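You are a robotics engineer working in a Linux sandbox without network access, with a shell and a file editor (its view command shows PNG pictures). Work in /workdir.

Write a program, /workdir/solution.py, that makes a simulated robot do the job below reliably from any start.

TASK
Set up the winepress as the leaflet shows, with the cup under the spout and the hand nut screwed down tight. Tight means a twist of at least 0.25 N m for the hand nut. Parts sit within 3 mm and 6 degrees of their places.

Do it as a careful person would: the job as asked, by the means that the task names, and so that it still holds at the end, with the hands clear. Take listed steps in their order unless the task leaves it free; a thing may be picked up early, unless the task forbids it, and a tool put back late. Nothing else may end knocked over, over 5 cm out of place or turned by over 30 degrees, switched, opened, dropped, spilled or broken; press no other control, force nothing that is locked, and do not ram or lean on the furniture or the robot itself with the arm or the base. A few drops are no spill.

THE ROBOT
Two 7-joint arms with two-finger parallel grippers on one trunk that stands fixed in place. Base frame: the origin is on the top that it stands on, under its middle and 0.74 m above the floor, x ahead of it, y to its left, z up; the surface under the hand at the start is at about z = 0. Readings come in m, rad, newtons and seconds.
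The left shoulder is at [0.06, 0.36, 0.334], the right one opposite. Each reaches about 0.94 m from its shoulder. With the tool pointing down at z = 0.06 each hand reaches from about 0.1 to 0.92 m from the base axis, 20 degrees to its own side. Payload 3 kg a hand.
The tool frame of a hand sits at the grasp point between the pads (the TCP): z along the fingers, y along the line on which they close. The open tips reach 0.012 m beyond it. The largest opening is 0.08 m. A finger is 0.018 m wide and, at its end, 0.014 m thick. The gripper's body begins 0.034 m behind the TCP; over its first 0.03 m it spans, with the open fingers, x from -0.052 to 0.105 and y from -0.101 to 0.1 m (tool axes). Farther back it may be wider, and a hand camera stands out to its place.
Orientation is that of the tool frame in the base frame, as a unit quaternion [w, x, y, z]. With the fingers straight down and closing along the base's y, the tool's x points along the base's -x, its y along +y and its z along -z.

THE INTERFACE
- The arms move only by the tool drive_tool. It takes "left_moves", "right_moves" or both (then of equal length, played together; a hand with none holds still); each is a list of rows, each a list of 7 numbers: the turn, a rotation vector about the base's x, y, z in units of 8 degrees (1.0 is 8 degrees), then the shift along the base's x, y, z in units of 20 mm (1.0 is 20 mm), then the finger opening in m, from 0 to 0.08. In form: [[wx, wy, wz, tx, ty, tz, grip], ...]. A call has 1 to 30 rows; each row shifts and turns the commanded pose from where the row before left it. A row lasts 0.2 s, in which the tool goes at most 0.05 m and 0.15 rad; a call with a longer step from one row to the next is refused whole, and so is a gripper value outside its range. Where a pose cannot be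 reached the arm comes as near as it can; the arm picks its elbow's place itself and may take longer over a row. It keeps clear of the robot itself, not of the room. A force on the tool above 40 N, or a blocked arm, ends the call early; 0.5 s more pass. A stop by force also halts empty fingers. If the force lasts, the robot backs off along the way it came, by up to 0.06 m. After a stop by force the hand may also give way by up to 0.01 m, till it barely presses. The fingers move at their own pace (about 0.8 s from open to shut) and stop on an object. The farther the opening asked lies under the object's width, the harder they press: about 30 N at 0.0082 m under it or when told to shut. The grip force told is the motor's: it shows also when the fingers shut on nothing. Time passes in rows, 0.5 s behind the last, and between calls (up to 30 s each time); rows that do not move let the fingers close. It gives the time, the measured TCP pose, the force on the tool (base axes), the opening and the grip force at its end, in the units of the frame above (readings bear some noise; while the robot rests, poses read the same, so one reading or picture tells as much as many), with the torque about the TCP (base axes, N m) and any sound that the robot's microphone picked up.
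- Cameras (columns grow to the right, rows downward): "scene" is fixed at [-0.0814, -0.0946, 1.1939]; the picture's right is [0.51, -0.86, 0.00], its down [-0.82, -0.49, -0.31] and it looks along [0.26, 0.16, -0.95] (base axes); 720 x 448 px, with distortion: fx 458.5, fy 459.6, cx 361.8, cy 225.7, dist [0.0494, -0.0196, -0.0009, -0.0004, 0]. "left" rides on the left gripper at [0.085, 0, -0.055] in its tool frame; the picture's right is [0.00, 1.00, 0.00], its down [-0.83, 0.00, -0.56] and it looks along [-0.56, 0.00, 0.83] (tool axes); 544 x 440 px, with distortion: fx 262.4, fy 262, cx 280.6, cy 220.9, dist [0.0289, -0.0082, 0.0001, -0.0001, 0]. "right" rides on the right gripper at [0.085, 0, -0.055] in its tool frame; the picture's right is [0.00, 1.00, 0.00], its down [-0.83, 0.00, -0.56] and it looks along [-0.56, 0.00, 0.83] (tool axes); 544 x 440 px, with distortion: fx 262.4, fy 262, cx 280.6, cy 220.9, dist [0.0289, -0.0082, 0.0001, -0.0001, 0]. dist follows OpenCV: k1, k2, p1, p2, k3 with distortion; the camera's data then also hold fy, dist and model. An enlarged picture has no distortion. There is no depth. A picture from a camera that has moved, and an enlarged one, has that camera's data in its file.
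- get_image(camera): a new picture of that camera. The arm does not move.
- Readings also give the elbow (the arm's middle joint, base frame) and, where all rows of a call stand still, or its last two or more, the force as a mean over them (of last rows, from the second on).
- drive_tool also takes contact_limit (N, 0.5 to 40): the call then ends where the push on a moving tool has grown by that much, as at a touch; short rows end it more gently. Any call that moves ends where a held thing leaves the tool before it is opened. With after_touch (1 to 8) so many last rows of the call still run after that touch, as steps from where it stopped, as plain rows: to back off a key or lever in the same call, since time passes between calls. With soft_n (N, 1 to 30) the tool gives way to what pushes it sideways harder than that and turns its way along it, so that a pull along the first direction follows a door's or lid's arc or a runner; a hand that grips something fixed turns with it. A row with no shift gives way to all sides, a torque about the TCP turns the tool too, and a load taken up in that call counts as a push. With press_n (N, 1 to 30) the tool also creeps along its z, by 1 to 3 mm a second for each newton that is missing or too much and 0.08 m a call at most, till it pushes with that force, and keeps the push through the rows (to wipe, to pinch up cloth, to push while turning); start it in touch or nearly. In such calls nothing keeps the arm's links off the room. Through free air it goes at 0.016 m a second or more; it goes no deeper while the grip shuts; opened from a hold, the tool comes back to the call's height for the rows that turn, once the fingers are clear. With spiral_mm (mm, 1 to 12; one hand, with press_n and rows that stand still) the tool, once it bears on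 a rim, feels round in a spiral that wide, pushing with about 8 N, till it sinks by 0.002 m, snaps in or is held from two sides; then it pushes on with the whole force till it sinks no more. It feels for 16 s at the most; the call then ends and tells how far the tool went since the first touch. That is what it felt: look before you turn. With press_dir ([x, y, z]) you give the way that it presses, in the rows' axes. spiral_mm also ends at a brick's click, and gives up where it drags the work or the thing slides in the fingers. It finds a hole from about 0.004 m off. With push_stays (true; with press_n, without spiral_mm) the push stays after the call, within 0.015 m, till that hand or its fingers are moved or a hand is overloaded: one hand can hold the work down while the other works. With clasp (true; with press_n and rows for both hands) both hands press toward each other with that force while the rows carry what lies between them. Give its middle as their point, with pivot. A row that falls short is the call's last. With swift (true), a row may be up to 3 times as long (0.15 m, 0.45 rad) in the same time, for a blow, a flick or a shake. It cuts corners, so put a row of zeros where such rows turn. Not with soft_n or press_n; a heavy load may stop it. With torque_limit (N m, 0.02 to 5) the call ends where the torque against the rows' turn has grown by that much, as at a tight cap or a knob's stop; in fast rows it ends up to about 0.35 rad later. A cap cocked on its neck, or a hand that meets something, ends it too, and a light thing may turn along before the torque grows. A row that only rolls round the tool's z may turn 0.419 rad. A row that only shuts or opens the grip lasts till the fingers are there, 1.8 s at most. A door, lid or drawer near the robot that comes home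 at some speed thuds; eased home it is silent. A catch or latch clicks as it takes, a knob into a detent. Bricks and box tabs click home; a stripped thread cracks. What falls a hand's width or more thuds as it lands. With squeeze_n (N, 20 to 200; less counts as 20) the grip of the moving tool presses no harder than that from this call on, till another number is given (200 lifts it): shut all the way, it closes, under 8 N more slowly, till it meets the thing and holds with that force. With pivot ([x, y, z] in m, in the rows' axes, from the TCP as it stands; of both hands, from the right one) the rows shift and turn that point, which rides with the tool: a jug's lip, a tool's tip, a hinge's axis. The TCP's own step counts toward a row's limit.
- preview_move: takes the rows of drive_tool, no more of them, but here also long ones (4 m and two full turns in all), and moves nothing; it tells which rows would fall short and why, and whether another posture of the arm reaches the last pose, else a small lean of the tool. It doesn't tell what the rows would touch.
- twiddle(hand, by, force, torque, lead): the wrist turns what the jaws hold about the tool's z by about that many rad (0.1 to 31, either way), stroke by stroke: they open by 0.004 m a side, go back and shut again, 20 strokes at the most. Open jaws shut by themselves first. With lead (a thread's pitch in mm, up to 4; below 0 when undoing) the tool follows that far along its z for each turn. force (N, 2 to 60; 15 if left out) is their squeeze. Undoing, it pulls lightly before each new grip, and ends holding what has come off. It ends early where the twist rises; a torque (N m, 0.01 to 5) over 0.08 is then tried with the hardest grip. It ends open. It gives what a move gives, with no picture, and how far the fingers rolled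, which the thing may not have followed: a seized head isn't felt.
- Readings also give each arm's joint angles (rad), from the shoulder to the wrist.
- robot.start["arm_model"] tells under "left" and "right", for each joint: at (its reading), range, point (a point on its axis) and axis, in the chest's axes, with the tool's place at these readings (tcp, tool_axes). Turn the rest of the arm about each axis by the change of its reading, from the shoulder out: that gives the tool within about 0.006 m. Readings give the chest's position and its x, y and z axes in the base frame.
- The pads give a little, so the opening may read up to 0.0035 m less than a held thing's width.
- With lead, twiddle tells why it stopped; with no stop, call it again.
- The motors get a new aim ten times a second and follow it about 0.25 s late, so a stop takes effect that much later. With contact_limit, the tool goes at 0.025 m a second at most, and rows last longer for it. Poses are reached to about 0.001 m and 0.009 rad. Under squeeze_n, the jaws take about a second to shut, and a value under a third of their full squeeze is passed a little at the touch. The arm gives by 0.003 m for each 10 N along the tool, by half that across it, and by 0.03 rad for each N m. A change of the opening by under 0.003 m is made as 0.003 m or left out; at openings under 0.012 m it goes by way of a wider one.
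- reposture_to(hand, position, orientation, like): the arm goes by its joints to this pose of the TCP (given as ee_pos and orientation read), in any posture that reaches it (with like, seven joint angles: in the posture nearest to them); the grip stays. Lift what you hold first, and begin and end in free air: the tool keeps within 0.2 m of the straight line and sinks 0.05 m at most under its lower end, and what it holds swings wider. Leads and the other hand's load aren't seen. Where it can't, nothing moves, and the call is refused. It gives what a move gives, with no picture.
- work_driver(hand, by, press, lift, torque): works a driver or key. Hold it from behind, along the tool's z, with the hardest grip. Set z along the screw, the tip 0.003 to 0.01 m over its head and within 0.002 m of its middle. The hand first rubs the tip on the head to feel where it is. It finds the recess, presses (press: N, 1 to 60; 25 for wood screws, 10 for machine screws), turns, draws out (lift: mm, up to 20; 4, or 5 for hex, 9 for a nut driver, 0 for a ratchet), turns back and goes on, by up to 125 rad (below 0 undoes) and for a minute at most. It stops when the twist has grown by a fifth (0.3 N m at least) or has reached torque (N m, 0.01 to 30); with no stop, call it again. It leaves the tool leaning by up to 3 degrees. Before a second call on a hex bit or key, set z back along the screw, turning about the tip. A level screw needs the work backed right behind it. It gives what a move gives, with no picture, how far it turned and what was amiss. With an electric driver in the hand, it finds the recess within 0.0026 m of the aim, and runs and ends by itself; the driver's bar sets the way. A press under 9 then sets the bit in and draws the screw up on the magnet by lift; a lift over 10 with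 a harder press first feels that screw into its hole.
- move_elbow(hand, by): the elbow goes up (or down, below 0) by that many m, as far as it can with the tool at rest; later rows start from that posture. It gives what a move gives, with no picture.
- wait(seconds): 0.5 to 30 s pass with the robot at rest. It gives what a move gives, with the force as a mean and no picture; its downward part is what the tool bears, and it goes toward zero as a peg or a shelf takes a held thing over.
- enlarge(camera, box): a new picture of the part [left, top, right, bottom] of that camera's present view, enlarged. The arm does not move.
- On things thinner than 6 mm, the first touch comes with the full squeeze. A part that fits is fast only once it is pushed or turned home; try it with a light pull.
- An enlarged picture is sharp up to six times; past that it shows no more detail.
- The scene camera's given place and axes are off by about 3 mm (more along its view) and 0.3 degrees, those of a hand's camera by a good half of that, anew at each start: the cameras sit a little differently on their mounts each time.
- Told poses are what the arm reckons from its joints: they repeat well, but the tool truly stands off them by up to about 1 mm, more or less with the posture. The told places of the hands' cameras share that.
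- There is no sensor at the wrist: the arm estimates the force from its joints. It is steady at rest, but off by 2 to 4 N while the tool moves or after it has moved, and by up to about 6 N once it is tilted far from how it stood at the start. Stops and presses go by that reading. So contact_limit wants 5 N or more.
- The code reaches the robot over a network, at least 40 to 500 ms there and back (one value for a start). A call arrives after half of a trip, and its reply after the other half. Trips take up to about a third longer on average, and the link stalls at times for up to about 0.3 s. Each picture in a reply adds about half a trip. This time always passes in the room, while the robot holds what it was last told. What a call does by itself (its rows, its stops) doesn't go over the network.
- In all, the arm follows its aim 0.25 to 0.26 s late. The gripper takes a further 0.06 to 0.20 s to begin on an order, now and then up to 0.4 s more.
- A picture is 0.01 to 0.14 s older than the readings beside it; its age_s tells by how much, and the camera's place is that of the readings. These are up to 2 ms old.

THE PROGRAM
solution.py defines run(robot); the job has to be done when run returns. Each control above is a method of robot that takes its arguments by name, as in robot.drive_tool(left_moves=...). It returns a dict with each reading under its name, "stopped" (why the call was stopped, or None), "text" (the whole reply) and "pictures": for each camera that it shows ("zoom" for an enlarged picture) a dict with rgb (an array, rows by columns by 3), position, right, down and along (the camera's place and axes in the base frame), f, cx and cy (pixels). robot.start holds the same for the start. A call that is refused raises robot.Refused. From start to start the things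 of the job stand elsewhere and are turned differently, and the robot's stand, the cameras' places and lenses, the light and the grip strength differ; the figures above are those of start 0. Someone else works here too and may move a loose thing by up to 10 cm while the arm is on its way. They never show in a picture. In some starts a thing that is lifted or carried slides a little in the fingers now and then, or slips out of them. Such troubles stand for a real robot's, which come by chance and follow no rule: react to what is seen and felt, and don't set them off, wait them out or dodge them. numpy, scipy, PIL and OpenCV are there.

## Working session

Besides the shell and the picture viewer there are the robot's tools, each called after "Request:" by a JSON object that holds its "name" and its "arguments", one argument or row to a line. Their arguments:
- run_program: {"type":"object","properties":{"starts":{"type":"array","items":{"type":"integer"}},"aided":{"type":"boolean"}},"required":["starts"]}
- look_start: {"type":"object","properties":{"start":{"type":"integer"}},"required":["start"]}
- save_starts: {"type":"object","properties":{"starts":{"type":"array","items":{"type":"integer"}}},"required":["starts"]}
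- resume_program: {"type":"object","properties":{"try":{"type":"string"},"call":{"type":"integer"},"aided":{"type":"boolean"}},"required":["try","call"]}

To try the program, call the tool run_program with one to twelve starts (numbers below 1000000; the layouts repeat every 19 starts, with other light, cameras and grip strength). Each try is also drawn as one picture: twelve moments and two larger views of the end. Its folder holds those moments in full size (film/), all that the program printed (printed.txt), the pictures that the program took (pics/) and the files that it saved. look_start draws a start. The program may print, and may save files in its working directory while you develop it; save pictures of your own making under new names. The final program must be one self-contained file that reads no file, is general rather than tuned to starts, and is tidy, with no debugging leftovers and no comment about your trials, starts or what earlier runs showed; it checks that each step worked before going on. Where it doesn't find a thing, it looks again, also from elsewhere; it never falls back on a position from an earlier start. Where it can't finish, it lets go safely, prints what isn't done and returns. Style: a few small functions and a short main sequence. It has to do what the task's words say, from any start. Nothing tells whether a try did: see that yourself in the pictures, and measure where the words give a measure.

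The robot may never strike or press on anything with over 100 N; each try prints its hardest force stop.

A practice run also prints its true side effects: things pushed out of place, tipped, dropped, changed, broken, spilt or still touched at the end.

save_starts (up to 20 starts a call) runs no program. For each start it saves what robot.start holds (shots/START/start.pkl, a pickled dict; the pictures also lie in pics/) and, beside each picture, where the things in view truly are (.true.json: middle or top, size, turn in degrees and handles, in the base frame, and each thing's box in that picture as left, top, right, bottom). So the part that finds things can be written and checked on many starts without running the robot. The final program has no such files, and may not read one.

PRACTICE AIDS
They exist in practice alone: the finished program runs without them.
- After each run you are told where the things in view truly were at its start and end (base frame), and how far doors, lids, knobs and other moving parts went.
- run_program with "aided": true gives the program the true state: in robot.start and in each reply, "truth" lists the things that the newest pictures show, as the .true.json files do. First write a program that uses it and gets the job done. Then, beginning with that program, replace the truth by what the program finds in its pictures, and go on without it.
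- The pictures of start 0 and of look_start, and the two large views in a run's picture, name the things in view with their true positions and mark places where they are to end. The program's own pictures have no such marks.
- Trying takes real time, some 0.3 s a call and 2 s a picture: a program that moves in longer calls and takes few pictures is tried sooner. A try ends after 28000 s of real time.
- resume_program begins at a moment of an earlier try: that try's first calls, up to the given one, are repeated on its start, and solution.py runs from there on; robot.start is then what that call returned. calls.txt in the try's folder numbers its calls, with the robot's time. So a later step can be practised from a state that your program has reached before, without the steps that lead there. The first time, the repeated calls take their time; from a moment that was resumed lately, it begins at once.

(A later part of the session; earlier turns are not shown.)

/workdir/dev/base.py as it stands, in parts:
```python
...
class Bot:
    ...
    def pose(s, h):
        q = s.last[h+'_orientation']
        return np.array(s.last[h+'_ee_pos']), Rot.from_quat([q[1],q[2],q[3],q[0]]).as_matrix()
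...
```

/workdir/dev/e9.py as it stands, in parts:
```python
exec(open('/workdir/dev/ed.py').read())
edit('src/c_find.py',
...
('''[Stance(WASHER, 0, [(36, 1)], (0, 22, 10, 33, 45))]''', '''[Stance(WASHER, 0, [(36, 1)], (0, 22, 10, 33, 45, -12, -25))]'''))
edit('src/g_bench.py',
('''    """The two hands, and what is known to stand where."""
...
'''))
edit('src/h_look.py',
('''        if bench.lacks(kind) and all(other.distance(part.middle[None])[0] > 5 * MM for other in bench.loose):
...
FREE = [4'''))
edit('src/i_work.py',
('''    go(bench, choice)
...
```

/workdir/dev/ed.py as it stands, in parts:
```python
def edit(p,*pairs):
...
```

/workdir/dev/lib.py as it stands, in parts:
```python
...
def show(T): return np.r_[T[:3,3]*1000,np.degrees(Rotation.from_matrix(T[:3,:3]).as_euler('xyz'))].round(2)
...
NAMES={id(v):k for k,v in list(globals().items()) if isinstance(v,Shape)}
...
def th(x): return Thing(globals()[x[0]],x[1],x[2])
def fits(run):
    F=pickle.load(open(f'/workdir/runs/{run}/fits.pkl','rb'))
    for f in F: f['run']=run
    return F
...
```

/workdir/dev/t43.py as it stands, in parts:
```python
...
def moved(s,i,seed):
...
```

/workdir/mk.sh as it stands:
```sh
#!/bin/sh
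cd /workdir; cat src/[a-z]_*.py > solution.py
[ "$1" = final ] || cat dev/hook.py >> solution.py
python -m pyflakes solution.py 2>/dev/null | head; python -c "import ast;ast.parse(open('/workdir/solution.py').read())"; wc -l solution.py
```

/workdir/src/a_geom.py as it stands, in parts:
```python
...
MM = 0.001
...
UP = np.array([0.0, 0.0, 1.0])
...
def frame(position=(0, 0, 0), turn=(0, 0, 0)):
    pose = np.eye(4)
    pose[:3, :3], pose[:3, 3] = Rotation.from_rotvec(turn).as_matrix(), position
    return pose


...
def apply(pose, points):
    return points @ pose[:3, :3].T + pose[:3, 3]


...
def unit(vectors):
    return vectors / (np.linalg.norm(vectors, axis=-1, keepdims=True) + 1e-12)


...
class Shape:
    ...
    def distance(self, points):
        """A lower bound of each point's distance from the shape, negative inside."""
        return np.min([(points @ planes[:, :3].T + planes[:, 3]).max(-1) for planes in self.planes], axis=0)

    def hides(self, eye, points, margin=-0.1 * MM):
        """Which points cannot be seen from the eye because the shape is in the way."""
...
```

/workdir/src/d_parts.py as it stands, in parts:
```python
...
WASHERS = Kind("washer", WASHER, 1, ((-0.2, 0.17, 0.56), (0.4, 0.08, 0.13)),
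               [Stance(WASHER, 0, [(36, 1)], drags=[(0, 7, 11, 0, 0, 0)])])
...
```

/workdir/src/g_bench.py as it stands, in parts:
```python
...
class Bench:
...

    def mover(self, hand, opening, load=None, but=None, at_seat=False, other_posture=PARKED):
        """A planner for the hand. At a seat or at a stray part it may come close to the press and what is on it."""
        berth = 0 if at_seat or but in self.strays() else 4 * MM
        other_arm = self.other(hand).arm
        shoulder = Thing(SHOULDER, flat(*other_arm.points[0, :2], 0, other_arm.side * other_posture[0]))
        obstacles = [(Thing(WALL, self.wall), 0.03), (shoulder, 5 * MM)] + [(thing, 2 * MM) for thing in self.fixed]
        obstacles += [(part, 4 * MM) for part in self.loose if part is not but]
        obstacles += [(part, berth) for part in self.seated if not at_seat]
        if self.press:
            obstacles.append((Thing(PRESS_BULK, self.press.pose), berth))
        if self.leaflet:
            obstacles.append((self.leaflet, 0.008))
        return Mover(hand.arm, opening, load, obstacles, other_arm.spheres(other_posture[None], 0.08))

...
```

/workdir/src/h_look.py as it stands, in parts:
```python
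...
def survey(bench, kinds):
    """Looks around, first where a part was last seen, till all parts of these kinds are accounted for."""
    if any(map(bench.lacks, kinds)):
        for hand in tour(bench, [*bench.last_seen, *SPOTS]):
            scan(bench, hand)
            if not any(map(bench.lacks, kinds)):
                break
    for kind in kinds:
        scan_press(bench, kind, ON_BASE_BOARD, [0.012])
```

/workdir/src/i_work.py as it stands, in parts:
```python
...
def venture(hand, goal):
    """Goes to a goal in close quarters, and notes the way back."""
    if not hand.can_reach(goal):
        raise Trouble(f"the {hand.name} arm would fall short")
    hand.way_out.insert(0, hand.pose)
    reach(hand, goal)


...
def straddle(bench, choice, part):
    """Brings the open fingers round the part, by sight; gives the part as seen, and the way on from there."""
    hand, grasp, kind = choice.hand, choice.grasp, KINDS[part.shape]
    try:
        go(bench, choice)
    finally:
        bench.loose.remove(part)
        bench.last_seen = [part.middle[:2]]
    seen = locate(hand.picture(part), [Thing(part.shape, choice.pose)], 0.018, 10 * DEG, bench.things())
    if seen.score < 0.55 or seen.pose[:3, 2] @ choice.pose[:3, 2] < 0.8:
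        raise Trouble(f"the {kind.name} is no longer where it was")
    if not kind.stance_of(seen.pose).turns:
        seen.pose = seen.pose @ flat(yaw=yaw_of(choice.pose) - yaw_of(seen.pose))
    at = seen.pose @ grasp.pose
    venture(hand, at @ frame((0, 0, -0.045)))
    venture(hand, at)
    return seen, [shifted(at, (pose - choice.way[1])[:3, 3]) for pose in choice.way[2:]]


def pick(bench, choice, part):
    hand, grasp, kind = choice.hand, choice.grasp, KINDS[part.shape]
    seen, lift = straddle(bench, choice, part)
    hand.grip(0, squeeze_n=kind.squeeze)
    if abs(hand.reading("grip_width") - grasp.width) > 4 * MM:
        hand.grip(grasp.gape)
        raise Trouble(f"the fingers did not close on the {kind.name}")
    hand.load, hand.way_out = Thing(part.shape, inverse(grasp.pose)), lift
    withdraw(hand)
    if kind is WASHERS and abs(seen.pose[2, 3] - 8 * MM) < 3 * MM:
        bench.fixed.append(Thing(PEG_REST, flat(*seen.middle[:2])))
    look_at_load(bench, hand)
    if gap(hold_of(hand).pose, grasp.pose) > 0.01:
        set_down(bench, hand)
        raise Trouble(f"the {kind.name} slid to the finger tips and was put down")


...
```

```bash
cd /workdir; export OMP_NUM_THREADS=1 OPENBLAS_NUM_THREADS=1; cat dev/lib.py; cat dev/ed.py; cat dev/lint.py; cat dev/mock.py
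```

```text
import pickle,sys,glob,time
for f in sorted(glob.glob('/workdir/src/[a-z]_*.py')): exec(compile(open(f).read(),f,'exec'))
np.set_printoptions(precision=4,suppress=True,linewidth=200)
def load(n): return pickle.load(open('/workdir/runs/'+n+'.pkl','rb'))
def pic(d,w=None):
    bl=[]
    if 'tool' in d:
        T=np.eye(4);T[:3,3],T[:3,:3]=d['tool']; bl=fingers(T,w if w is not None else d.get('grip',0.08))
    if d.get('dist') is not None:
        K=np.array([[d['f'],0,d['cx']],[0,d['fy'],d['cy']],[0,0,1]]);K2=K.copy();K2[1,1]=d['f']
        d={**d,'rgb':cv2.undistort(d['rgb'],K,np.array(d['dist'],float),None,K2)}
    return Picture(d,camera_pose(d),bl)
def draw(p,things,scale=1.5,others=(),label=None):
    im=cv2.resize(p.rgb.astype(np.uint8),None,fx=scale,fy=scale,interpolation=cv2.INTER_CUBIC)
    for t in things:
        sl=p.slopes(t)
        l,n=p.edges_of(t,[o for o in list(others)+list(things) if o is not t])
        if not len(l): continue
        px=p.project(apply(t.pose,l)); m,c=nearest_edges(sl,px,n,1.5)
        for (u,v),a,b in zip((px+0.5)*scale-0.5,m,c):
            cv2.circle(im,(int(u*16),int(v*16)),14,(0,255,0) if abs(a)<1.5 and b>0.25 else (0,200,255),-1,cv2.LINE_AA,4)
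    if label: cv2.putText(im,label,(5,18),0,0.55,(255,255,255),2); cv2.putText(im,label,(5,18),0,0.55,(0,0,0),1)
    return im
def sheet(ims,cols,out='/workdir/my/m.png'):
    h=max(i.shape[0] for i in ims);w=max(i.shape[1] for i in ims)
    ims=[np.pad(i,((0,h-i.shape[0]),(0,w-i.shape[1]),(0,0))) for i in ims]
    while len(ims)%cols: ims.append(ims[0]*0)
    cv2.imwrite(out,np.vstack([np.hstack(ims[i:i+cols]) for i in range(0,len(ims),cols)])[...,::-1])
def show(T): return np.r_[T[:3,3]*1000,np.degrees(Rotation.from_matrix(T[:3,:3]).as_euler('xyz'))].round(2)
SH={'half board':HALF_BOARD,'notched block':BLOCK,'pressure plate':PLATE,'thick washer':WASHER,'hand nut':NUT,'enamel cup':CUP,'peg rest':PEG_REST,'leaflet':LEAFLET}
def tpose(t):
    T=flat(t['centre'][0],t['centre'][1],t['foot_top_z'][0],t['yaw']*DEG)
    return T@frame((0,-0.0345,0)) if t['name']=='half board' else T
def tthings(tr):
    tr=tr['things'] if isinstance(tr,dict) else tr
    return [(t['name'],Thing(SH[t['name']],tpose(t))) for t in tr if t['name'] in SH]
import json
def truth0(s):
    T={}
    for c in ('scene','left','right'):
        for t in json.load(open(f'/workdir/shots/{s}/pics/000_{c}.true.json'))['things']: T[(t['name'],tuple(t['centre']))]=t
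    return list(T.values())
NAMES={id(v):k for k,v in list(globals().items()) if isinstance(v,Shape)}
class R_: pass
def bench_of(s):
    L=pickle.load(open('/workdir/dev/layouts.pkl','rb'))
    r=R_(); r.start=pickle.load(open(f'/workdir/shots/{s}/start.pkl','rb'))
    b=Bench(r); l=L[s]; b.wall=l['wall']; b.press=Thing(PRESS,l['press'] if s!=10 else flat(0.395,0.05,0,-np.pi/2))
    for n,p in l['things']:
        if n=='leaflet': b.leaflet=Thing(LEAFLET_BULK,p)
        elif n!='peg rest': b.loose.append(Thing(SH[n],p))
    return b
def why(m,way):
    out=[]
    for sw in (0,0.9,-0.9):
        q,miss=m.arm.postures_for(np.array(way[:1]),sw)
        if miss[0]>MM: out.append('noIK'); continue
        tr=[q[0]];worst=0
        for a,b in zip(way,way[1:]):
            n=int(gap(a,b)/0.04)+1
            for k in range(1,n+1):
                g=b.copy();g[:3,3]=(a+k/n*(b-a))[:3,3]
                q,miss=m.arm.solve(q,g[None],3);tr.append(q[0]);worst=max(worst,miss[0])
        tr=np.array(tr); sl=np.minimum(tr-m.arm.limits[0],m.arm.limits[1]-tr).min(0)
        c,r=m.arm.spheres(tr,m.opening,m.load)
        rooms=[((t.distance(c)-r-be),NAMES[id(t.shape)]) for t,be in m.obstacles]
        d,w=cKDTree(m.other_arm[0][0]).query(c,3); rooms.append(((d-m.other_arm[1][w]).min(-1)-r-0.04,'other')); rooms.append((c[...,2]-r+5*MM,'floor'))
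        ro,n=min(rooms,key=lambda x:x[0].min())
        out.append(f'miss{worst*1000:.0f} q{sl.argmin()+1}:{sl.min():.2f} {n}:{ro.min()*1000:.0f}@{ro.min(0).argmin()}')
    return ' | '.join(out)
from PIL import Image
def th(x): return Thing(globals()[x[0]],x[1],x[2])
def fits(run):
    F=pickle.load(open(f'/workdir/runs/{run}/fits.pkl','rb'))
    for f in F: f['run']=run
    return F
def zoom_of(run,n):
    n+=sum('REFUSED' in l and 'slipped' in l and int(l.split()[0])<n for l in open(f'/workdir/runs/{run}/log.txt'))
    calls=[int(l.split()[0]) for l in open(f'/workdir/runs/{run}/calls.txt') if 'enlarge' in l]
    n=sorted(int(f.split('/')[-1].split('_')[0]) for f in glob.glob(f'/workdir/runs/{run}/pics/*_zoom.png'))[calls.index(n)]
    d=json.load(open(f'/workdir/runs/{run}/pics/{n:03d}_zoom.json')); d['rgb']=np.array(Image.open(f'/workdir/runs/{run}/pics/{n:03d}_zoom.png').convert('RGB')); return d
def fpic(f):
    return Picture(zoom_of(f['run'],f['n']),f['pose'],[th(b) for b in f['blockers']])
def fdraw(f,scale=1.0,thing=None):
    p=fpic(f); t=thing or th(f['result'])
    return draw(p,[t],scale,[th(o) for o in f['others']],f"{f['run'][4:]} {f['n']} {f['who']} {t.score:.2f}")
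def edit(p,*pairs):
    s=open(p).read()
    for a,b in pairs:
        if isinstance(a,tuple):
            i=s.index(a[0]); j=s.index(a[1],i) if a[1] else len(s); s=s[:i]+b+s[j:]
        else:
            assert a in s,(p,a); s=s.replace(a,b)
    open(p,'w').write(s)
import ast,collections,builtins,re,sys,symtable
src=open('/workdir/solution.py').read(); tree=ast.parse(src)
loads=collections.Counter(n.id for n in ast.walk(tree) if isinstance(n,ast.Name) and isinstance(n.ctx,ast.Load))
attrs=collections.Counter(n.attr for n in ast.walk(tree) if isinstance(n,ast.Attribute) and isinstance(n.ctx,ast.Load))
top=symtable.symtable(src,'s','exec'); names={s.get_name() for s in top.get_symbols() if s.is_assigned() or s.is_imported() or s.is_namespace()}
print('unused top-level:',[n for n in names if not loads[n] and n!='run'])
print('unused methods:',[f.name for c in tree.body if isinstance(c,ast.ClassDef) for f in c.body if isinstance(f,ast.FunctionDef) and not f.name.startswith('__') and not attrs[f.name]])
print('unused attrs:',{n.attr for n in ast.walk(tree) if isinstance(n,ast.Attribute) and isinstance(n.ctx,ast.Store) and not attrs[n.attr]})
def walk(t):
    for s in t.get_symbols():
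        if s.is_global() and s.is_referenced() and s.get_name() not in names and not hasattr(builtins,s.get_name()): print('undefined',t.get_name(),s.get_name())
    for c in t.get_children(): walk(c)
walk(top)
for f in ast.walk(tree):
    if isinstance(f,ast.FunctionDef):
        used={n.id for n in ast.walk(f) if isinstance(n,ast.Name) and isinstance(n.ctx,ast.Load)}
        st={n.id for n in ast.walk(f) if isinstance(n,ast.Name) and isinstance(n.ctx,ast.Store)}|{a.arg for a in f.args.args+f.args.kwonlyargs}
        if st-used-{'_','self'}: print('unused local',f.name,st-used-{'_','self'})
        if f.end_lineno-f.lineno>27: print('long',f.name,f.end_lineno-f.lineno+1)
print('long lines:',[(i+1,len(l)) for i,l in enumerate(src.split('\n')) if len(l)>120])
print('suspicious:',[l for l in src.split('\n') if re.search(r'open\(|pickle|truth|debug|TODO|trial|\bdev\b|sleep',l)])
exec(open('/workdir/dev/lib.py').read())
import io,contextlib
LOG=[]; VERB=False
def _set(h,q):
    T=h.arm.forward(q[None])[0][0]
    h.readings.update({f'{h.name}_joint angles':q,f'{h.name}_ee_pos':T[:3,3],f'{h.name}_orientation':np.roll(Rotation.from_matrix(T[:3,:3]).as_quat(),1),'stopped':None})
def _call(self,control,**a):
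    self.calls=getattr(self,'calls',0)+1
    if control=='reposture_to':
        q=np.array(a['like']); self.travelled=getattr(self,'travelled',0)+gap(self.pose,self.arm.forward(q[None])[0][0]); _set(self,q)
    elif control=='drive_tool':
        q=self.posture; T=self.pose
        for r in a[self.name+'_moves']:
            T=T.copy(); T[:3,:3]=Rotation.from_rotvec(np.array(r[:3])*8*DEG).as_matrix()@T[:3,:3]; T[:3,3]+=np.array(r[3:6])*0.02
            q=self.arm.solve(q[None],T[None],3)[0][0]
        _set(self,q); self.readings[self.name+'_grip_width']=r[6] or self.expected
    elif control=='preview_move': self.readings['text']=''
    elif control=='twiddle': return 'rose to the torque'
Hand.call=_call
Hand.picture=lambda self,thing=None: None
def locate(p,parts,*a): return Thing(parts[0].shape,parts[0].pose,1.0)
def look_at_load(b,h): pass
def look_at_press(b,h): return b.press.pose
def check_seat(b,h,w,*l): b.seated.append(Thing(w.shape,b.press.pose@w.pose))
def find_missing(b,k): pass
_straddle=straddle
def straddle(b,c,part):
    try: return _straddle(b,c,part)
    except Trouble:
        b.loose.append(part); raise
_pick,_set_down,_place=pick,set_down,place
def pick(b,c,part):
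    if c: c.hand.expected=c.grasp.width
    LOG.append(f'{KINDS[part.shape].name[:2]}{c.hand.name[0].upper() if c else "?"}{c.comfort:.1f}'); return _pick(b,c,part)
def set_down(b,h,*a):
    LOG.append('down'); return _set_down(b,h,*a)
_drag=drag
def drag(b,c,part):
    if c: c.hand.expected=c.grasp.width
    LOG.append(f'drag{c.hand.name[0].upper() if c else "?"}{c.comfort:.1f}'); _drag(b,c,part)
    b.loose.append(Thing(part.shape,shifted(part.pose,(c.way[2]-c.way[1])[:3,3]*(1,1,0))))
def place(b,c,*a):
    LOG.append(f'>{c.comfort:.1f}'); return _place(b,c,*a)
def free(b,t):
    o=[Thing(WALL,b.wall),Thing(LEAFLET_BULK,b.leaflet.pose),Thing(PRESS_BULK,b.press.pose),*b.fixed,*b.loose]
    pts=apply(t.pose,t.shape.edges[::4,0])
    return min(x.distance(pts).min() for x in o)>0.012
def scenario(s,seed):
    b=bench_of(s); rng=np.random.default_rng(abs(seed)*100+s)
    for h in b.hands: _set(h,PARKED.copy())
    if not b.leaflet: b.leaflet=Thing(LEAFLET_BULK,b.wall@flat(-0.14,b.press.pose[1,3]+0.33,0,-np.pi/2))
    for k in KINDS.values():
        while b.lacks(k):
            t=Thing(k.shape,flat(rng.uniform(0.15,0.6),rng.uniform(-0.5,0.5),0,rng.uniform(0,7)))
            if free(b,t): b.loose.append(t)
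    if seed>=100:
        for p in [p for p in b.loose if p.shape is BLOCK]:
            b.loose.remove(p)
            for _ in range(100):
                t=Thing(BLOCK,flat(*(p.middle[:2]+rng.normal(size=2)*0.015),0,yaw_of(p.pose)+rng.normal()*0.25)@BLOCKS.stances[2].pose)
                if free(b,t): break
            else: t=p
            b.loose.append(t)
    elif seed>0:
        for p in [b.loose[i] for i in rng.permutation(len(b.loose))[:3]]:
            if p.shape is WASHER: continue
            b.loose.remove(p); k=KINDS[p.shape]
            for _ in range(100):
                a=rng.uniform(0,7); st=k.stances[-1] if p.shape is BLOCK and rng.random()<0.7 else k.stances[rng.integers(len(k.stances))] if TOPPLE else k.stances[0]
                t=Thing(p.shape,flat(*(p.middle[:2]+rng.uniform(0.03,0.1)*np.array([np.cos(a),np.sin(a)])),0,yaw_of(p.pose)+rng.normal()*0.6)@st.pose)
                if free(b,t): break
            else: t=p
            b.loose.append(t)
    return b
TOPPLE=False
def play(s,seed):
    b=scenario(s,seed); LOG.clear(); t0=time.process_time(); out=io.StringIO(); res='ok'
    with contextlib.redirect_stdout(out):
        try:
            for step in (STEPS[2:4] if seed>=100 else STEPS[:1] if seed<0 else STEPS): do_step(b,step)
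        except Stuck as e: res='FAIL %s %s'%(e,[(show(p.pose)[[0,1,3,4,5]].round().tolist()) for p in b.loose if p.shape is step.kind.shape])
    from collections import Counter
    msgs=Counter(out.getvalue().split('\n')[:-1])
    print(s,seed,res,dict(msgs) or '','downs',LOG.count('down'),'calls',sum(getattr(h,'calls',0) for h in b.hands),'t%.0f'%(time.process_time()-t0),' '.join(LOG[:60]) if VERB else '',flush=True)
    return b
if __name__=='__main__' and len(sys.argv)>2:
    VERB='v' in sys.argv; TOPPLE='t' in sys.argv
    for seed in eval(sys.argv[2]):
        for s in eval(sys.argv[1]): play(s,seed)
```

```bash
cd /workdir; awk '$1>=627 && $1<=812' runs/041_start0/log.txt | grep -v "reposture_to" | cut -c1-200 | head -70
```

```text
 627 1247.4  DROP block 137 50
 628 1248.9  . l drive_tool [0. 0. 0.] g31 [501.1 -87.1 198.9 179.7 -40.1  89.7] w31.3 F [ 1.2 -3.6  0.7] q [ 0.88  0.75  0.07  1.3  -0.45  1.68 -0.55]  heard: thud
 634 1263.0  > scan right
 639 1272.2  > scan left
 643 1278.8  > scan right
 647 1290.7  > scan left
 649 1290.7   fit book BLOCK 0.90 [532.1 -28.8  -0.    0.   -0.   81.9] moved [ 0.6  3.8 -0. ] truth-est [-2.1 -0.2  0. ] yaw -98.0 tilt 180
 649 1290.7   fit book BLOCK 0.30 [519.7 -36.3  10.   90.    0.   79.3] moved [ 0.3 -1.2  0. ] truth-est [-2.5  9.7  3. ] yaw -98.0 tilt 180
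 653 1302.4  > scan right
 657 1310.6  > scan right
 659 1310.6   fit book BLOCK 0.43 [532.7 -13.3  -0.    0.   -0.   81.8] moved [-0.2 -0.9 -0. ] truth-est [ -2.7 -15.7   0. ] yaw -98.0 tilt 180
 659 1310.6   fit book BLOCK 0.42 [532.7 -12.9  -0.4   0.   -0.   81.8] moved [-0.   0.4 -0.4] truth-est [ -2.7 -16.1   0.4] yaw -98.0 tilt 180
 659 1310.6   fit book BLOCK 0.41 [532.7 -12.5   0.9   0.8   4.9  82.5] moved [0.3 1.9 0.9] truth-est [ -3.  -17.6  -0.9] yaw -98.0 tilt 180
 659 1310.6   fit book BLOCK 0.48 [531.8 -18.1   2.7   2.1  -9.7  79.8] moved [-1.1  0.2 -5.4] truth-est [-1.8 -8.7 -2.5] yaw -98.0 tilt 180
 659 1310.6   fit book BLOCK 0.44 [528.2 -16.5   2.5  10.4  12.4  83.9] moved [-2.2  9.5 -9.4] truth-est [ -0.9 -15.   -2. ] yaw -98.0 tilt 180
 659 1310.6   fit book BLOCK 0.58 [532.1 -28.9  12.    1.2  16.2  84.2] moved [-0.5  1.6 -3.6] truth-est [ -2.7  -3.7 -11.5] yaw -98.0 tilt 180
 659 1310.6   fit book BLOCK 0.52 [532.3 -21.9   6.4   0.9   9.3  83.2] moved [-0.3  0.6 -1.7] truth-est [-2.7 -9.1 -6.3] yaw -98.0 tilt 180
 659 1310.6   fit book BLOCK 0.54 [532.4 -19.    3.6  -0.6  -9.8  80.4] moved [-1.2  2.3 -7.9] truth-est [-1.9 -7.8 -3.4] yaw -98.0 tilt 180
 659 1310.6   fit book BLOCK 0.53 [532.3 -28.6  13.4   1.7  -8.1  80.5] moved [-0.9 -3.6 -1.8] truth-est [ -2.4   1.5 -13.3] yaw -98.0 tilt 180
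 661 1321.0  > scan right
 667 1340.3  > scan left
 669 1340.3   fit book BLOCK 0.57 [528.4 -52.3  -0.    0.   -0.   81.9] moved [ 0.6  0.2 -0. ] truth-est [ 1.6 23.3  0. ] yaw -98.0 tilt 180
 669 1340.3   fit book BLOCK 0.30 [530.3 -38.4  50.  -92.  -90.  173.9] moved [ 0.2 -1.2  0. ] truth-est [  1.5  22.2 -37. ] yaw -98.0 tilt 180
 669 1340.3   fit book BLOCK 0.58 [528.1 -54.3  -2.8   0.   -0.   81.9] moved [-0.3 -2.  -2.8] truth-est [ 1.9 25.3  2.8] yaw -98.0 tilt 180
 669 1340.3   fit book BLOCK 0.29 [530.3 -39.1  49.1 -93.8 -90.  175.3] moved [-0.1 -0.7 -0.9] truth-est [  1.6  23.  -36.1] yaw -98.0 tilt 180
 669 1340.3   fit book BLOCK 0.58 [528.1 -54.2  -2.7  -0.   -0.   81.9] moved [-0.3 -1.9 -2.7] truth-est [ 1.9 25.2  2.7] yaw -98.0 tilt 180
 669 1340.3   fit book BLOCK 0.43 [529.7 -38.6  50.8 -16.6 -86.3  98.6] moved [-0.6 -0.3  1.6] truth-est [  2.1  22.5 -38.6] yaw -98.0 tilt 180
 669 1340.3   fit book BLOCK 0.53 [528.3 -52.9  -2.1   0.1  -4.4  81.9] moved [ -1.1  -7.4 -10.1] truth-est [ 1.9 24.9  2.1] yaw -98.0 tilt 180
 669 1340.3   fit book BLOCK 0.17 [525.2 -41.1  52.4  88.9 -76.6  -4.3] moved [-4.7 -4.3  0.6] truth-est [  6.   25.1 -39.5] yaw -98.0 tilt 180
 669 1340.3   fit book BLOCK 0.52 [528.2 -52.9   0.5   0.3   5.   81.9] moved [ -1.1  -7.6 -10.8] truth-est [ 1.6 22.8 -0.5] yaw -98.0 tilt 180
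 669 1340.3   fit book BLOCK 0.25 [525.5 -39.3  49.   32.9 -67.9  50.6] moved [-4.2 -2.3  0.7] truth-est [  5.4  22.6 -40.1] yaw -98.0 tilt 180
 669 1340.3   fit book BLOCK 0.49 [528.5 -51.8   5.1  -0.3  13.1  81.8] moved [ -1.1  -7.5 -10.3] truth-est [ 1.1 19.9 -4.8] yaw -98.0 tilt 180
 669 1340.3   fit book BLOCK 0.40 [529.8 -38.2  50.5  -2.9 -71.9  84.9] moved [-0.7 -0.8  2.5] truth-est [  2.   21.5 -41.5] yaw -98.0 tilt 180
 669 1340.3   fit book BLOCK 0.52 [528.4 -53.4  -0.1  -0.3   5.1  81.9] moved [-0.8 -5.8 -8.2] truth-est [ 1.5 23.3  0.2] yaw -98.0 tilt 180
 669 1340.3   fit book BLOCK 0.23 [527.9 -39.1  51.  -65.3 -74.1 129.5] moved [-6.6 -0.9  0.5] truth-est [  7.9  21.6 -39.4] yaw -98.0 tilt 180
 669 1340.3   fit book BLOCK 0.51 [528.4 -52.7  -2.5  -0.2  -8.3  82. ] moved [ -1.5 -10.5 -13.9] truth-est [ 1.9 25.6  2.6] yaw -98.0 tilt 180
 669 1340.3   fit book BLOCK 0.20 [ 530.8  -35.2   55.2 -146.1  -72.7 -139.8] moved [-1.2  2.  -0.5] truth-est [  2.4  18.3 -39. ] yaw -98.0 tilt 180
 669 1340.3   fit book BLOCK 0.54 [528.8 -47.4   0.9   0.9 -22.1  81.6] moved [ -1.7 -10.9 -15.2] truth-est [ 1.7 23.3  0.1] yaw -98.0 tilt 180
 669 1340.3   fit book BLOCK 0.45 [ 529.9  -36.9   53.4 -176.   -74.8 -101.8] moved [-0.4  0.3 -1.9] truth-est [  1.7  20.4 -37. ] yaw -98.0 tilt 180
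 671 1349.6  > scan left
 676 1362.9  > scan right
 680 1373.3  > scan left
 682 1373.3   fit book BLOCK 0.24 [503.3 -68.7  -0.    0.   -0.   79.9] moved [ 0.3  4.7 -0. ] truth-est [26.7 39.7  0. ] yaw -98.0 tilt 180
 682 1373.3   fit on_top BLOCK 0.24 [505.4 -62.   12.    0.    0.   79.8] moved [-0.4 -0.8 -0. ] truth-est [ 24.6  33.  -12. ] yaw -98.0 tilt 180
 682 1373.3   fit book BLOCK 0.31 [ 521.   -30.2   50.  -175.6  -90.   -15.4] moved [-0.4  1.   0. ] truth-est [ -3.8   3.7 -37. ] yaw -98.0 tilt 180
 682 1373.3   fit book BLOCK 0.32 [517.8 -37.8  10.   90.   -0.   81.1] moved [-0.  -0.2 -0. ] truth-est [-0.6 10.8  3. ] yaw -98.0 tilt 180
 682 1373.3   fit book BLOCK 0.21 [506.3 -56.2   9.6   0.    0.   80.3] moved [ 0.9  5.8 -2.4] truth-est [23.7 27.2 -9.6] yaw -98.0 tilt 180
 682 1373.3   fit book BLOCK 0.26 [ 519.   -29.1   47.8 -174.2  -90.   -28.6] moved [-2.8 -1.5 -2.2] truth-est [ -1.    5.2 -34.8] yaw -98.0 tilt 180
 682 1373.3   fit book BLOCK 0.33 [517.4 -39.7   5.7  90.   -0.   81.2] moved [-0.4 -1.9 -4.3] truth-est [-0.2 12.7  7.3] yaw -98.0 tilt 180
 682 1373.3   fit book BLOCK 0.30 [504.7 -62.1  10.8   5.6   1.3  82.5] moved [ 0.6 -0.  -1.2] truth-est [ 24.   33.  -10.8] yaw -98.0 tilt 180
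 682 1373.3   fit book BLOCK 0.30 [519.7 -26.8  53.4 153.7 -87.6   7.7] moved [-1.8  1.8  2.9] truth-est [ -2.    1.9 -39.9] yaw -98.0 tilt 180
 682 1373.3   fit book BLOCK 0.35 [516.1 -44.9   0.5  94.4   4.4  82.3] moved [ -1.7  -7.  -10.4] truth-est [ 1.  17.7 13.4] yaw -98.0 tilt 180
 682 1373.3   fit book BLOCK 0.14 [498.7 -70.9  11.   13.7  -4.9  76.1] moved [ -4.  -10.6  -1.4] truth-est [ 28.6  43.6 -10.6] yaw -98.0 tilt 180
 682 1373.3   fit book BLOCK 0.21 [ 522.7  -27.7   54.5 -139.3  -77.2  -49.1] moved [ 1.2  1.9 -0.1] truth-est [ -5.4   0.4 -39.3] yaw -98.0 tilt 180
 682 1373.3   fit book BLOCK 0.39 [519.4 -33.5  16.9  94.4 -11.4  81. ] moved [ 0.3 -0.4 -2.9] truth-est [-2.2  6.3 -2.9] yaw -98.0 tilt 180
 682 1373.3   fit book BLOCK 0.26 [503.8 -56.1  14.   10.3  11.6  83.1] moved [1.  8.2 1.5] truth-est [ 23.6  24.8 -13.5] yaw -98.0 tilt 180
 682 1373.3   fit book BLOCK 0.40 [523.2 -31.   53.2 108.8 -71.6  64.7] moved [ 1.9 -1.5 -0.8] truth-est [ -6.    3.7 -38.9] yaw -98.0 tilt 180
 682 1373.3   fit book BLOCK 0.32 [518.  -32.2  26.6  94.6  23.3  81.3] moved [-1.7 -1.6  3.3] truth-est [ -0.7   5.5 -12.6] yaw -98.0 tilt 180
 682 1373.3   fit book BLOCK 0.31 [505.5 -65.3  16.4   4.5  18.4  84.3] moved [ 0.9 -1.3  0.5] truth-est [ 23.1  32.3 -15.7] yaw -98.0 tilt 180
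 682 1373.3   fit book BLOCK 0.36 [517.  -34.6  54.   90.4 -66.2  80.2] moved [-4.2 -4.9  2.6] truth-est [  0.2   7.8 -40.9] yaw -98.0 tilt 180
 682 1373.3   fit book BLOCK 0.36 [519.  -30.9  30.1  91.8  24.3  81.3] moved [-1.1 -1.8  4.4] truth-est [ -1.8   4.1 -16.7] yaw -98.0 tilt 180
 682 1373.3   fit book BLOCK 0.18 [506.1 -63.2  12.6  -9.    5.9  76.4] moved [-1.   0.5  0.3] truth-est [ 25.6  32.5 -12.3] yaw -98.0 tilt 180
 682 1373.3   fit book BLOCK 0.19 [521.3 -27.7  49.8  11.6 -79.2 159.3] moved [-0.2  1.7 -0.2] truth-est [ -4.    0.6 -39.2] yaw -98.0 tilt 180
 682 1373.3   fit book BLOCK 0.24 [516.1 -37.7   7.9  81.1  14.5  82.4] moved [-3. -4. -9.] truth-est [1.1 9.9 3.2] yaw -98.0 tilt 180
 682 1373.3   fit book BLOCK 0.23 [505.7 -59.9  12.6 -11.8 -16.   80.8] moved [-2.8 -0.9 -0.2] truth-est [ 27.5  33.9 -11.8] yaw -98.0 tilt 180
 682 1373.3   fit book BLOCK 0.18 [ 520.2  -27.8   49.1  -37.4  -77.3 -151.4] moved [-1.4  1.2 -1.3] truth-est [ -2.8   0.9 -38.3] yaw -98.0 tilt 180
 682 1373.3   fit book BLOCK 0.34 [518.6 -30.8  20.2  86.9 -12.5  82.3] moved [-0.9  0.3 -1.4] truth-est [-1.5  3.7 -7.9] yaw -98.0 tilt 180
 682 1373.3   fit book BLOCK 0.30 [505.5 -58.6  14.4   5.7 -15.5  80.9] moved [ 0.3 -2.2 -1.2] truth-est [ 23.7  33.2 -13.9] yaw -98.0 tilt 180
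 682 1373.3   fit book BLOCK 0.32 [ 520.1  -21.    49.9 -107.   -68.3  -93.3] moved [-1.7  6.7 -2.9] truth-est [ -2.3  -3.8 -35.5] yaw -98.0 tilt 180
 682 1373.3   fit book BLOCK 0.37 [519.4 -29.9  22.8  91.6 -13.   80.9] moved [-0.6 -0.6 -2.9] truth-est [-2.2  2.9 -9.5] yaw -98.0 tilt 180
```

```bash
cd /workdir; export OMP_NUM_THREADS=1 OPENBLAS_NUM_THREADS=1; cat > dev/t80.py <<'E'
exec(open('/workdir/dev/lib.py').read())
F=fits('041_start0')
for f in F:
    r=th(f['result'])
    if f['who'] in('book','on_top') and r.score>0.76:
        eye=f['pose'][:3,3]; others=[th(o) for o in f['others']]+[th(b) for b in f['blockers']]
        pts=apply(r.pose,r.shape.corners)+2*MM*UP
        hid=np.zeros(len(pts),bool)
        for o in others: hid|=o.hides(eye,pts)
        los=eye-r.middle
        print(f['n'],f['result'][0],'%.2f'%r.score,show(r.pose),'dist %.2f up %.2f seen %.2f'%(np.linalg.norm(los),unit(los)[2],1-hid.mean()),[ (NAMES[id(o.shape)],round(o.distance(r.middle),3)) for o in others if o.distance(r.middle)<0.01])
E
python dev/t80.py
```

```text
38 PLATE 0.94 [503.16 234.07  -0.01  -0.    -0.02   5.71] dist 0.51 up 0.96 seen 1.00 []
40 NUT 0.95 [184.63 176.7   -0.02   0.    -0.    52.24] dist 0.53 up 0.92 seen 1.00 []
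41 HALF_BOARD 0.78 [362.99 405.42  -0.08   0.    -0.01 -84.1 ] dist 0.50 up 0.96 seen 1.00 []
41 HALF_BOARD 0.86 [363.13 406.06  -2.98  -0.     0.   -83.98] dist 0.51 up 0.96 seen 1.00 []
42 HALF_BOARD 0.89 [242.   359.65  -0.1   -0.     0.02 160.87] dist 0.50 up 0.96 seen 1.00 []
43 BLOCK 0.89 [ 175.99 -174.41   -0.05   -0.01    0.01   47.33] dist 0.69 up 0.71 seen 1.00 []
44 BLOCK 0.85 [188.18  -7.55  -0.06  -0.    -0.02  58.68] dist 0.59 up 0.82 seen 1.00 []
44 BLOCK 0.94 [186.99  -9.55  -3.98  -0.01  -0.02  58.67] dist 0.60 up 0.82 seen 1.00 []
45 WASHER 0.91 [509.49 413.66   0.05   0.    -0.     1.86] dist 0.54 up 0.93 seen 1.00 []
46 CUP 0.97 [643.94  68.36  -0.08   0.01  -0.    -6.13] dist 0.60 up 0.80 seen 1.00 []
46 CUP 0.80 [ 645.79   67.04   38.77 -180.     -0.   -177.21] dist 0.60 up 0.80 seen 1.00 []
51 BLOCK 0.97 [ 237.   -384.92   -0.04    0.01   -0.01   14.5 ] dist 0.51 up 0.95 seen 1.00 []
52 BLOCK 0.98 [ 312.56 -255.33    0.03   -0.01   -0.    132.59] dist 0.49 up 0.99 seen 1.00 []
107 WASHER 0.77 [511.43 -19.04   8.49   2.09   0.4  -11.97] dist 0.49 up 1.00 seen 0.86 []
107 WASHER 0.92 [509.93 -19.2    6.88  -3.33  23.95  -8.86] dist 0.49 up 1.00 seen 1.00 []
122 WASHER 0.89 [509.78 -19.16   7.08   0.9   24.     1.92] dist 0.49 up 1.00 seen 1.00 []
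143 WASHER 0.78 [510.65 -20.74   8.09  -0.     0.    -4.98] dist 0.49 up 1.00 seen 0.86 []
143 WASHER 0.80 [510.36 -20.82   7.22  -0.82   2.37  -4.32] dist 0.49 up 1.00 seen 0.86 []
143 WASHER 0.94 [509.2  -20.72   7.38  -2.31  24.03  -5.92] dist 0.49 up 1.00 seen 1.00 []
168 WASHER 0.98 [296.52 -33.57   0.03  -0.01   0.     5.39] dist 0.59 up 0.84 seen 0.33 [('PRESS', np.float64(-0.004))]
168 WASHER 0.99 [298.5  -25.91  12.03  -0.01  -0.     3.45] dist 0.58 up 0.84 seen 0.41 [('PRESS', np.float64(0.004))]
211 WASHER 0.94 [286.41 -21.33   0.03   0.01   0.   -17.39] dist 0.56 up 0.78 seen 0.48 [('PRESS', np.float64(0.005))]
211 WASHER 0.99 [295.15 -26.19  12.09   0.01   0.03 -16.57] dist 0.54 up 0.78 seen 1.00 [('PRESS', np.float64(0.004))]
275 NUT 0.95 [ 309.01 -198.38   24.06  180.      0.      1.6 ] dist 0.51 up 0.95 seen 0.98 []
370 NUT 0.77 [327.06 250.17  25.3   89.99  -0.   -77.23] dist 0.48 up 0.99 seen 1.00 []
370 NUT 0.78 [326.83 249.84  22.77  89.99  -0.   -77.11] dist 0.48 up 0.99 seen 1.00 []
459 PLATE 0.95 [535.93  -6.15   7.93  -0.92   8.4   -6.92] dist 0.48 up 1.00 seen 1.00 []
489 PLATE 0.95 [291.87 165.9    9.67 -10.75  -8.27   6.35] dist 0.48 up 1.00 seen 1.00 [('PRESS', np.float64(0.008))]
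534 BLOCK 0.97 [387.14 180.67  -0.09  -0.    -0.01   1.59] dist 0.49 up 1.00 seen 1.00 []
555 BLOCK 0.97 [394.33 177.67  -0.03  -0.    -0.     2.31] dist 0.49 up 1.00 seen 1.00 []
573 BLOCK 0.98 [380.95 175.72  -0.05  -0.    -0.    -0.03] dist 0.49 up 1.00 seen 1.00 []
593 BLOCK 0.99 [406.29 175.81  -0.02  -0.    -0.     0.  ] dist 0.49 up 1.00 seen 1.00 []
612 BLOCK 0.99 [449.06 176.92  -0.02  -0.    -0.     1.3 ] dist 0.49 up 1.00 seen 1.00 []
649 BLOCK 0.90 [532.14 -28.83  -0.03   0.    -0.    81.86] dist 0.62 up 0.79 seen 0.46 []
729 BLOCK 0.94 [531.86 -29.19  -1.58  -0.03  -0.    81.9 ] dist 0.24 up 0.96 seen 0.90 [('PEG_REST', np.float64(0.009))]
729 BLOCK 0.93 [531.99 -29.2   -1.51  -0.43  -0.01  81.9 ] dist 0.24 up 0.96 seen 0.90 [('PEG_REST', np.float64(0.009))]
729 BLOCK 0.93 [531.98 -29.2   -1.5   -0.41  -0.02  81.9 ] dist 0.24 up 0.96 seen 0.90 [('PEG_REST', np.float64(0.009))]
729 BLOCK 0.93 [532.   -29.19  -1.48  -0.47  -0.04  81.9 ] dist 0.24 up 0.96 seen 0.90 [('PEG_REST', np.float64(0.01))]
759 BLOCK 0.85 [530.61 -29.49  -1.3    0.02  -0.01  81.93] dist 0.22 up 0.96 seen 0.90 [('PEG_REST', np.float64(0.01))]
759 BLOCK 0.88 [530.49 -29.49  -1.17   0.56  -0.01  81.93] dist 0.22 up 0.96 seen 0.90 [('PEG_REST', np.float64(0.01))]
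759 BLOCK 0.88 [530.6  -29.61  -1.09  -0.44   0.21  81.87] dist 0.22 up 0.96 seen 0.90 [('PEG_REST', np.float64(0.01))]
834 HALF_BOARD 0.87 [ 222.72  -37.89   -0.06   -0.     -0.   -113.81] dist 0.49 up 1.00 seen 1.00 []
952 HALF_BOARD 0.88 [289.12 -88.75   9.84  -0.01   0.01 -75.61] dist 0.22 up 0.99 seen 0.73 []
```

```bash
cd /workdir; export OMP_NUM_THREADS=1 OPENBLAS_NUM_THREADS=1; cat > dev/t81.py <<'E'
exec(open('/workdir/dev/lib.py').read())
F=fits('041_start3')
for f in F:
    if f['n'] in (113,118,135):
        print(f['n'],f['who'],[(o[0],show(o[1]).round().tolist()) for o in f['others'] if o[0] in('BLOCK','NUT','PLATE','HALF_BOARD','CUP')])
        print([(t['name'],np.round(np.array(t['centre'])*1000).tolist(),t['yaw']) for t in f['truth']])
E
python dev/t81.py; grep -n "" runs/041_start3/calls.txt | sed -n 120,126p | cut -c1-400
```

```text
113 book [('PLATE', [378.0, 182.0, 0.0, -0.0, -0.0, 4.0]), ('NUT', [247.0, 74.0, -0.0, -0.0, 0.0, 14.0]), ('HALF_BOARD', [343.0, 375.0, 1.0, -1.0, 1.0, -38.0]), ('BLOCK', [196.0, -98.0, -0.0, -0.0, -0.0, 151.0]), ('HALF_BOARD', [594.0, -64.0, -0.0, -0.0, 0.0, -148.0]), ('BLOCK', [244.0, -389.0, -0.0, 0.0, -0.0, 38.0]), ('BLOCK', [375.0, -332.0, -0.0, -0.0, -0.0, 89.0]), ('BLOCK', [301.0, -526.0, -0.0, 0.0, 0.0, 176.0]), ('CUP', [397.0, -199.0, 12.0, 0.0, 0.0, -89.0])]
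[('half board', [362.0, 403.0, 15.0], -38.0), ('notched block', [244.0, -389.0, 13.0], 38.0), ('notched block', [301.0, -526.0, 13.0], -4.0), ('half board', [611.0, -93.0, 15.0], -149.0), ('notched block', [152.0, -117.0, 13.0], 148.0), ('notched block', [375.0, -332.0, 13.0], -91.0), ('pressure plate', [375.0, 184.0, 11.0], 64.0), ('thick washer', [138.0, -73.0, 4.0], 92.0), ('enamel cup', [396.0, -198.0, 32.0], -78.0), ('hand nut', [244.0, 75.0, 12.0], -166.0), ('leaflet', [670.0, 245.0, 133.0], -85.0), ('peg rest', [487.0, 186.0, 7.0], -70.0)]
118 straddle [('PLATE', [378.0, 182.0, 0.0, -0.0, -0.0, 4.0]), ('NUT', [247.0, 74.0, -0.0, -0.0, 0.0, 14.0]), ('HALF_BOARD', [343.0, 375.0, 1.0, -1.0, 1.0, -38.0]), ('BLOCK', [196.0, -98.0, -0.0, -0.0, -0.0, 151.0]), ('HALF_BOARD', [594.0, -64.0, -0.0, -0.0, 0.0, -148.0]), ('BLOCK', [244.0, -389.0, -0.0, 0.0, -0.0, 38.0]), ('BLOCK', [375.0, -332.0, -0.0, -0.0, -0.0, 89.0]), ('BLOCK', [301.0, -526.0, -0.0, 0.0, 0.0, 176.0]), ('CUP', [397.0, -199.0, 12.0, 0.0, 0.0, -89.0])]
[('half board', [362.0, 403.0, 15.0], -38.0), ('notched block', [244.0, -389.0, 13.0], 38.0), ('notched block', [301.0, -526.0, 13.0], -4.0), ('half board', [611.0, -93.0, 15.0], -149.0), ('notched block', [152.0, -117.0, 13.0], 148.0), ('notched block', [375.0, -332.0, 13.0], -91.0), ('pressure plate', [375.0, 184.0, 11.0], 64.0), ('thick washer', [138.0, -73.0, 4.0], 92.0), ('enamel cup', [396.0, -198.0, 32.0], -78.0), ('hand nut', [244.0, 75.0, 12.0], -166.0), ('peg rest', [487.0, 186.0, 7.0], -70.0)]
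135 book [('PLATE', [378.0, 182.0, 0.0, -0.0, -0.0, 4.0]), ('NUT', [247.0, 74.0, -0.0, -0.0, 0.0, 14.0]), ('HALF_BOARD', [343.0, 375.0, 1.0, -1.0, 1.0, -38.0]), ('BLOCK', [196.0, -98.0, -0.0, -0.0, -0.0, 151.0]), ('HALF_BOARD', [594.0, -64.0, -0.0, -0.0, 0.0, -148.0]), ('BLOCK', [244.0, -389.0, -0.0, 0.0, -0.0, 38.0]), ('BLOCK', [375.0, -332.0, -0.0, -0.0, -0.0, 89.0]), ('BLOCK', [301.0, -526.0, -0.0, 0.0, 0.0, 176.0]), ('CUP', [397.0, -199.0, 12.0, 0.0, 0.0, -89.0])]
[('half board', [362.0, 403.0, 15.0], -38.0), ('notched block', [244.0, -389.0, 13.0], 38.0), ('notched block', [301.0, -526.0, 13.0], -4.0), ('half board', [611.0, -93.0, 15.0], -149.0), ('notched block', [152.0, -117.0, 13.0], 148.0), ('notched block', [375.0, -332.0, 13.0], -91.0), ('pressure plate', [375.0, 184.0, 11.0], 64.0), ('thick washer', [138.0, -73.0, 4.0], 92.0), ('enamel cup', [396.0, -198.0, 32.0], -78.0), ('hand nut', [244.0, 75.0, 12.0], -166.0), ('leaflet', [670.0, 245.0, 133.0], -85.0), ('peg rest', [487.0, 186.0, 7.0], -70.0)]
120:120 174.4 s drive_tool
121:121 174.5 s preview_move
122:122 176.2 s drive_tool
123:123 177.2 s drive_tool
124:124 178.8 s drive_tool
125:125 180.6 s drive_tool
126:126 182.7 s reposture_to
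```

```bash
cd /workdir; for r in 022 028 031 032 034 038 039; do n=$(ls -d runs/${r}_start* | wc -l); f=$(cat runs/${r}_start*/printed.txt | grep -c "and fell"); s=$(cat runs/${r}_start*/printed.txt | grep -c "slipped"); w=$(grep -l "slipped" runs/${r}_start*/printed.txt | wc -l); echo "$r starts $n slips $s fell $f starts-with $w"; done; grep -h "SLIP" runs/03[489]_start*/log.txt | cut -c1-170
```

```text
022 starts 12 slips 4 fell 4 starts-with 3
028 starts 12 slips 10 fell 10 starts-with 7
031 starts 12 slips 12 fell 12 starts-with 7
032 starts 3 slips 4 fell 4 starts-with 2
034 starts 8 slips 1 fell 1 starts-with 1
038 starts 4 slips 3 fell 3 starts-with 2
039 starts 12 slips 3 fell 3 starts-with 3
 240  395.4    SLIP reposture_to [ 439.2  -85.   158.1  179.8    0.1 -122.3] the block slipped in the right hand and fell
 277  527.6     SLIP drive_tool [184.3  62.6  60.8 179.8 -20.1  92.5] the block slipped in the left hand and fell
 293  556.1     SLIP drive_tool [185.   63.7  47.3 179.9 -19.9  91.7] the block slipped in the left hand and fell
 277  431.3       SLIP reposture_to [ 235.7 -255.9  116.3  178.8   13.1  -17.5] the block slipped in the left hand and fell
 164  256.8    SLIP reposture_to [ 405.   279.3  127.   179.9  -27.5 -170.3] the half board slipped in the left hand and fell
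 209  321.3    SLIP reposture_to [ 411.7 -233.9  127.   179.9   -0.3   48.2] the block slipped in the left hand and fell
 315  472.6    SLIP reposture_to [458.  249.9 299.1 179.4  -0.9 106.1] the washer slipped in the left hand and fell
```

```bash
cd /workdir; export OMP_NUM_THREADS=1 OPENBLAS_NUM_THREADS=1; cp -r src src_041; python - <<'E'
exec(open('/workdir/dev/ed.py').read())
edit('src/g_bench.py',('''    def mover(self, hand''','''    def forget_around(self, spot):
        """Has the parts on the table near the spot looked for anew, since any of them may have been moved."""
        strays = self.strays()
        self.loose = [part for part in self.loose if part in strays or np.linalg.norm(part.middle - spot) > 0.18]

    def mover(self, hand'''))
edit('src/h_look.py',('ON_BASE_BOARD, [0.012])','ON_BASE_BOARD, [0.012, 0])'))
edit('src/i_work.py',('''    venture(hand, at @ frame((0, 0, -0.045)))
    venture(hand, at)
''','''    try:
        venture(hand, at @ frame((0, 0, -0.045)))
        venture(hand, at)
    except Trouble:
        bench.forget_around(seen.middle)
        raise
'''),('''    if kind is WASHERS and abs(seen.pose[2, 3] - 8 * MM) < 3 * MM:''','''    if kind is WASHERS and abs(seen.pose[2, 3] - 8 * MM) < 3 * MM and seen.pose[2, 2] > 0.97:'''))
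E
./mk.sh final; python dev/lint.py
(python dev/mock.py "range(0,19,2)" "[0]" > my/mockA.txt 2>&1 &) ; python dev/mock.py "range(1,19,2)" "[0]" > my/mockB.txt 2>&1; sleep 30; cat my/mockA.txt my/mockB.txt
```

```text
1730 solution.py
unused top-level: []
unused methods: []
unused attrs: set()
long fit 30
long tighten 29
long lines: []
suspicious: []
0 0 ok  downs 0 calls 192 t18 
2 0 ok  downs 0 calls 188 t19 
4 0 ok  downs 1 calls 208 t19 
6 0 ok  downs 1 calls 210 t25 
8 0 ok  downs 1 calls 203 t21 
10 0 ok  downs 2 calls 218 t28 
12 0 ok  downs 1 calls 209 t28 
14 0 ok  downs 0 calls 190 t16 
1 0 ok  downs 0 calls 197 t17 
3 0 ok  downs 1 calls 208 t21 
5 0 ok  downs 0 calls 184 t15 
7 0 ok  downs 1 calls 214 t21 
9 0 ok  downs 0 calls 186 t15 
11 0 ok  downs 0 calls 192 t15 
13 0 ok  downs 1 calls 210 t22 
15 0 ok  downs 0 calls 186 t16 
17 0 ok  downs 0 calls 187 t16 
```

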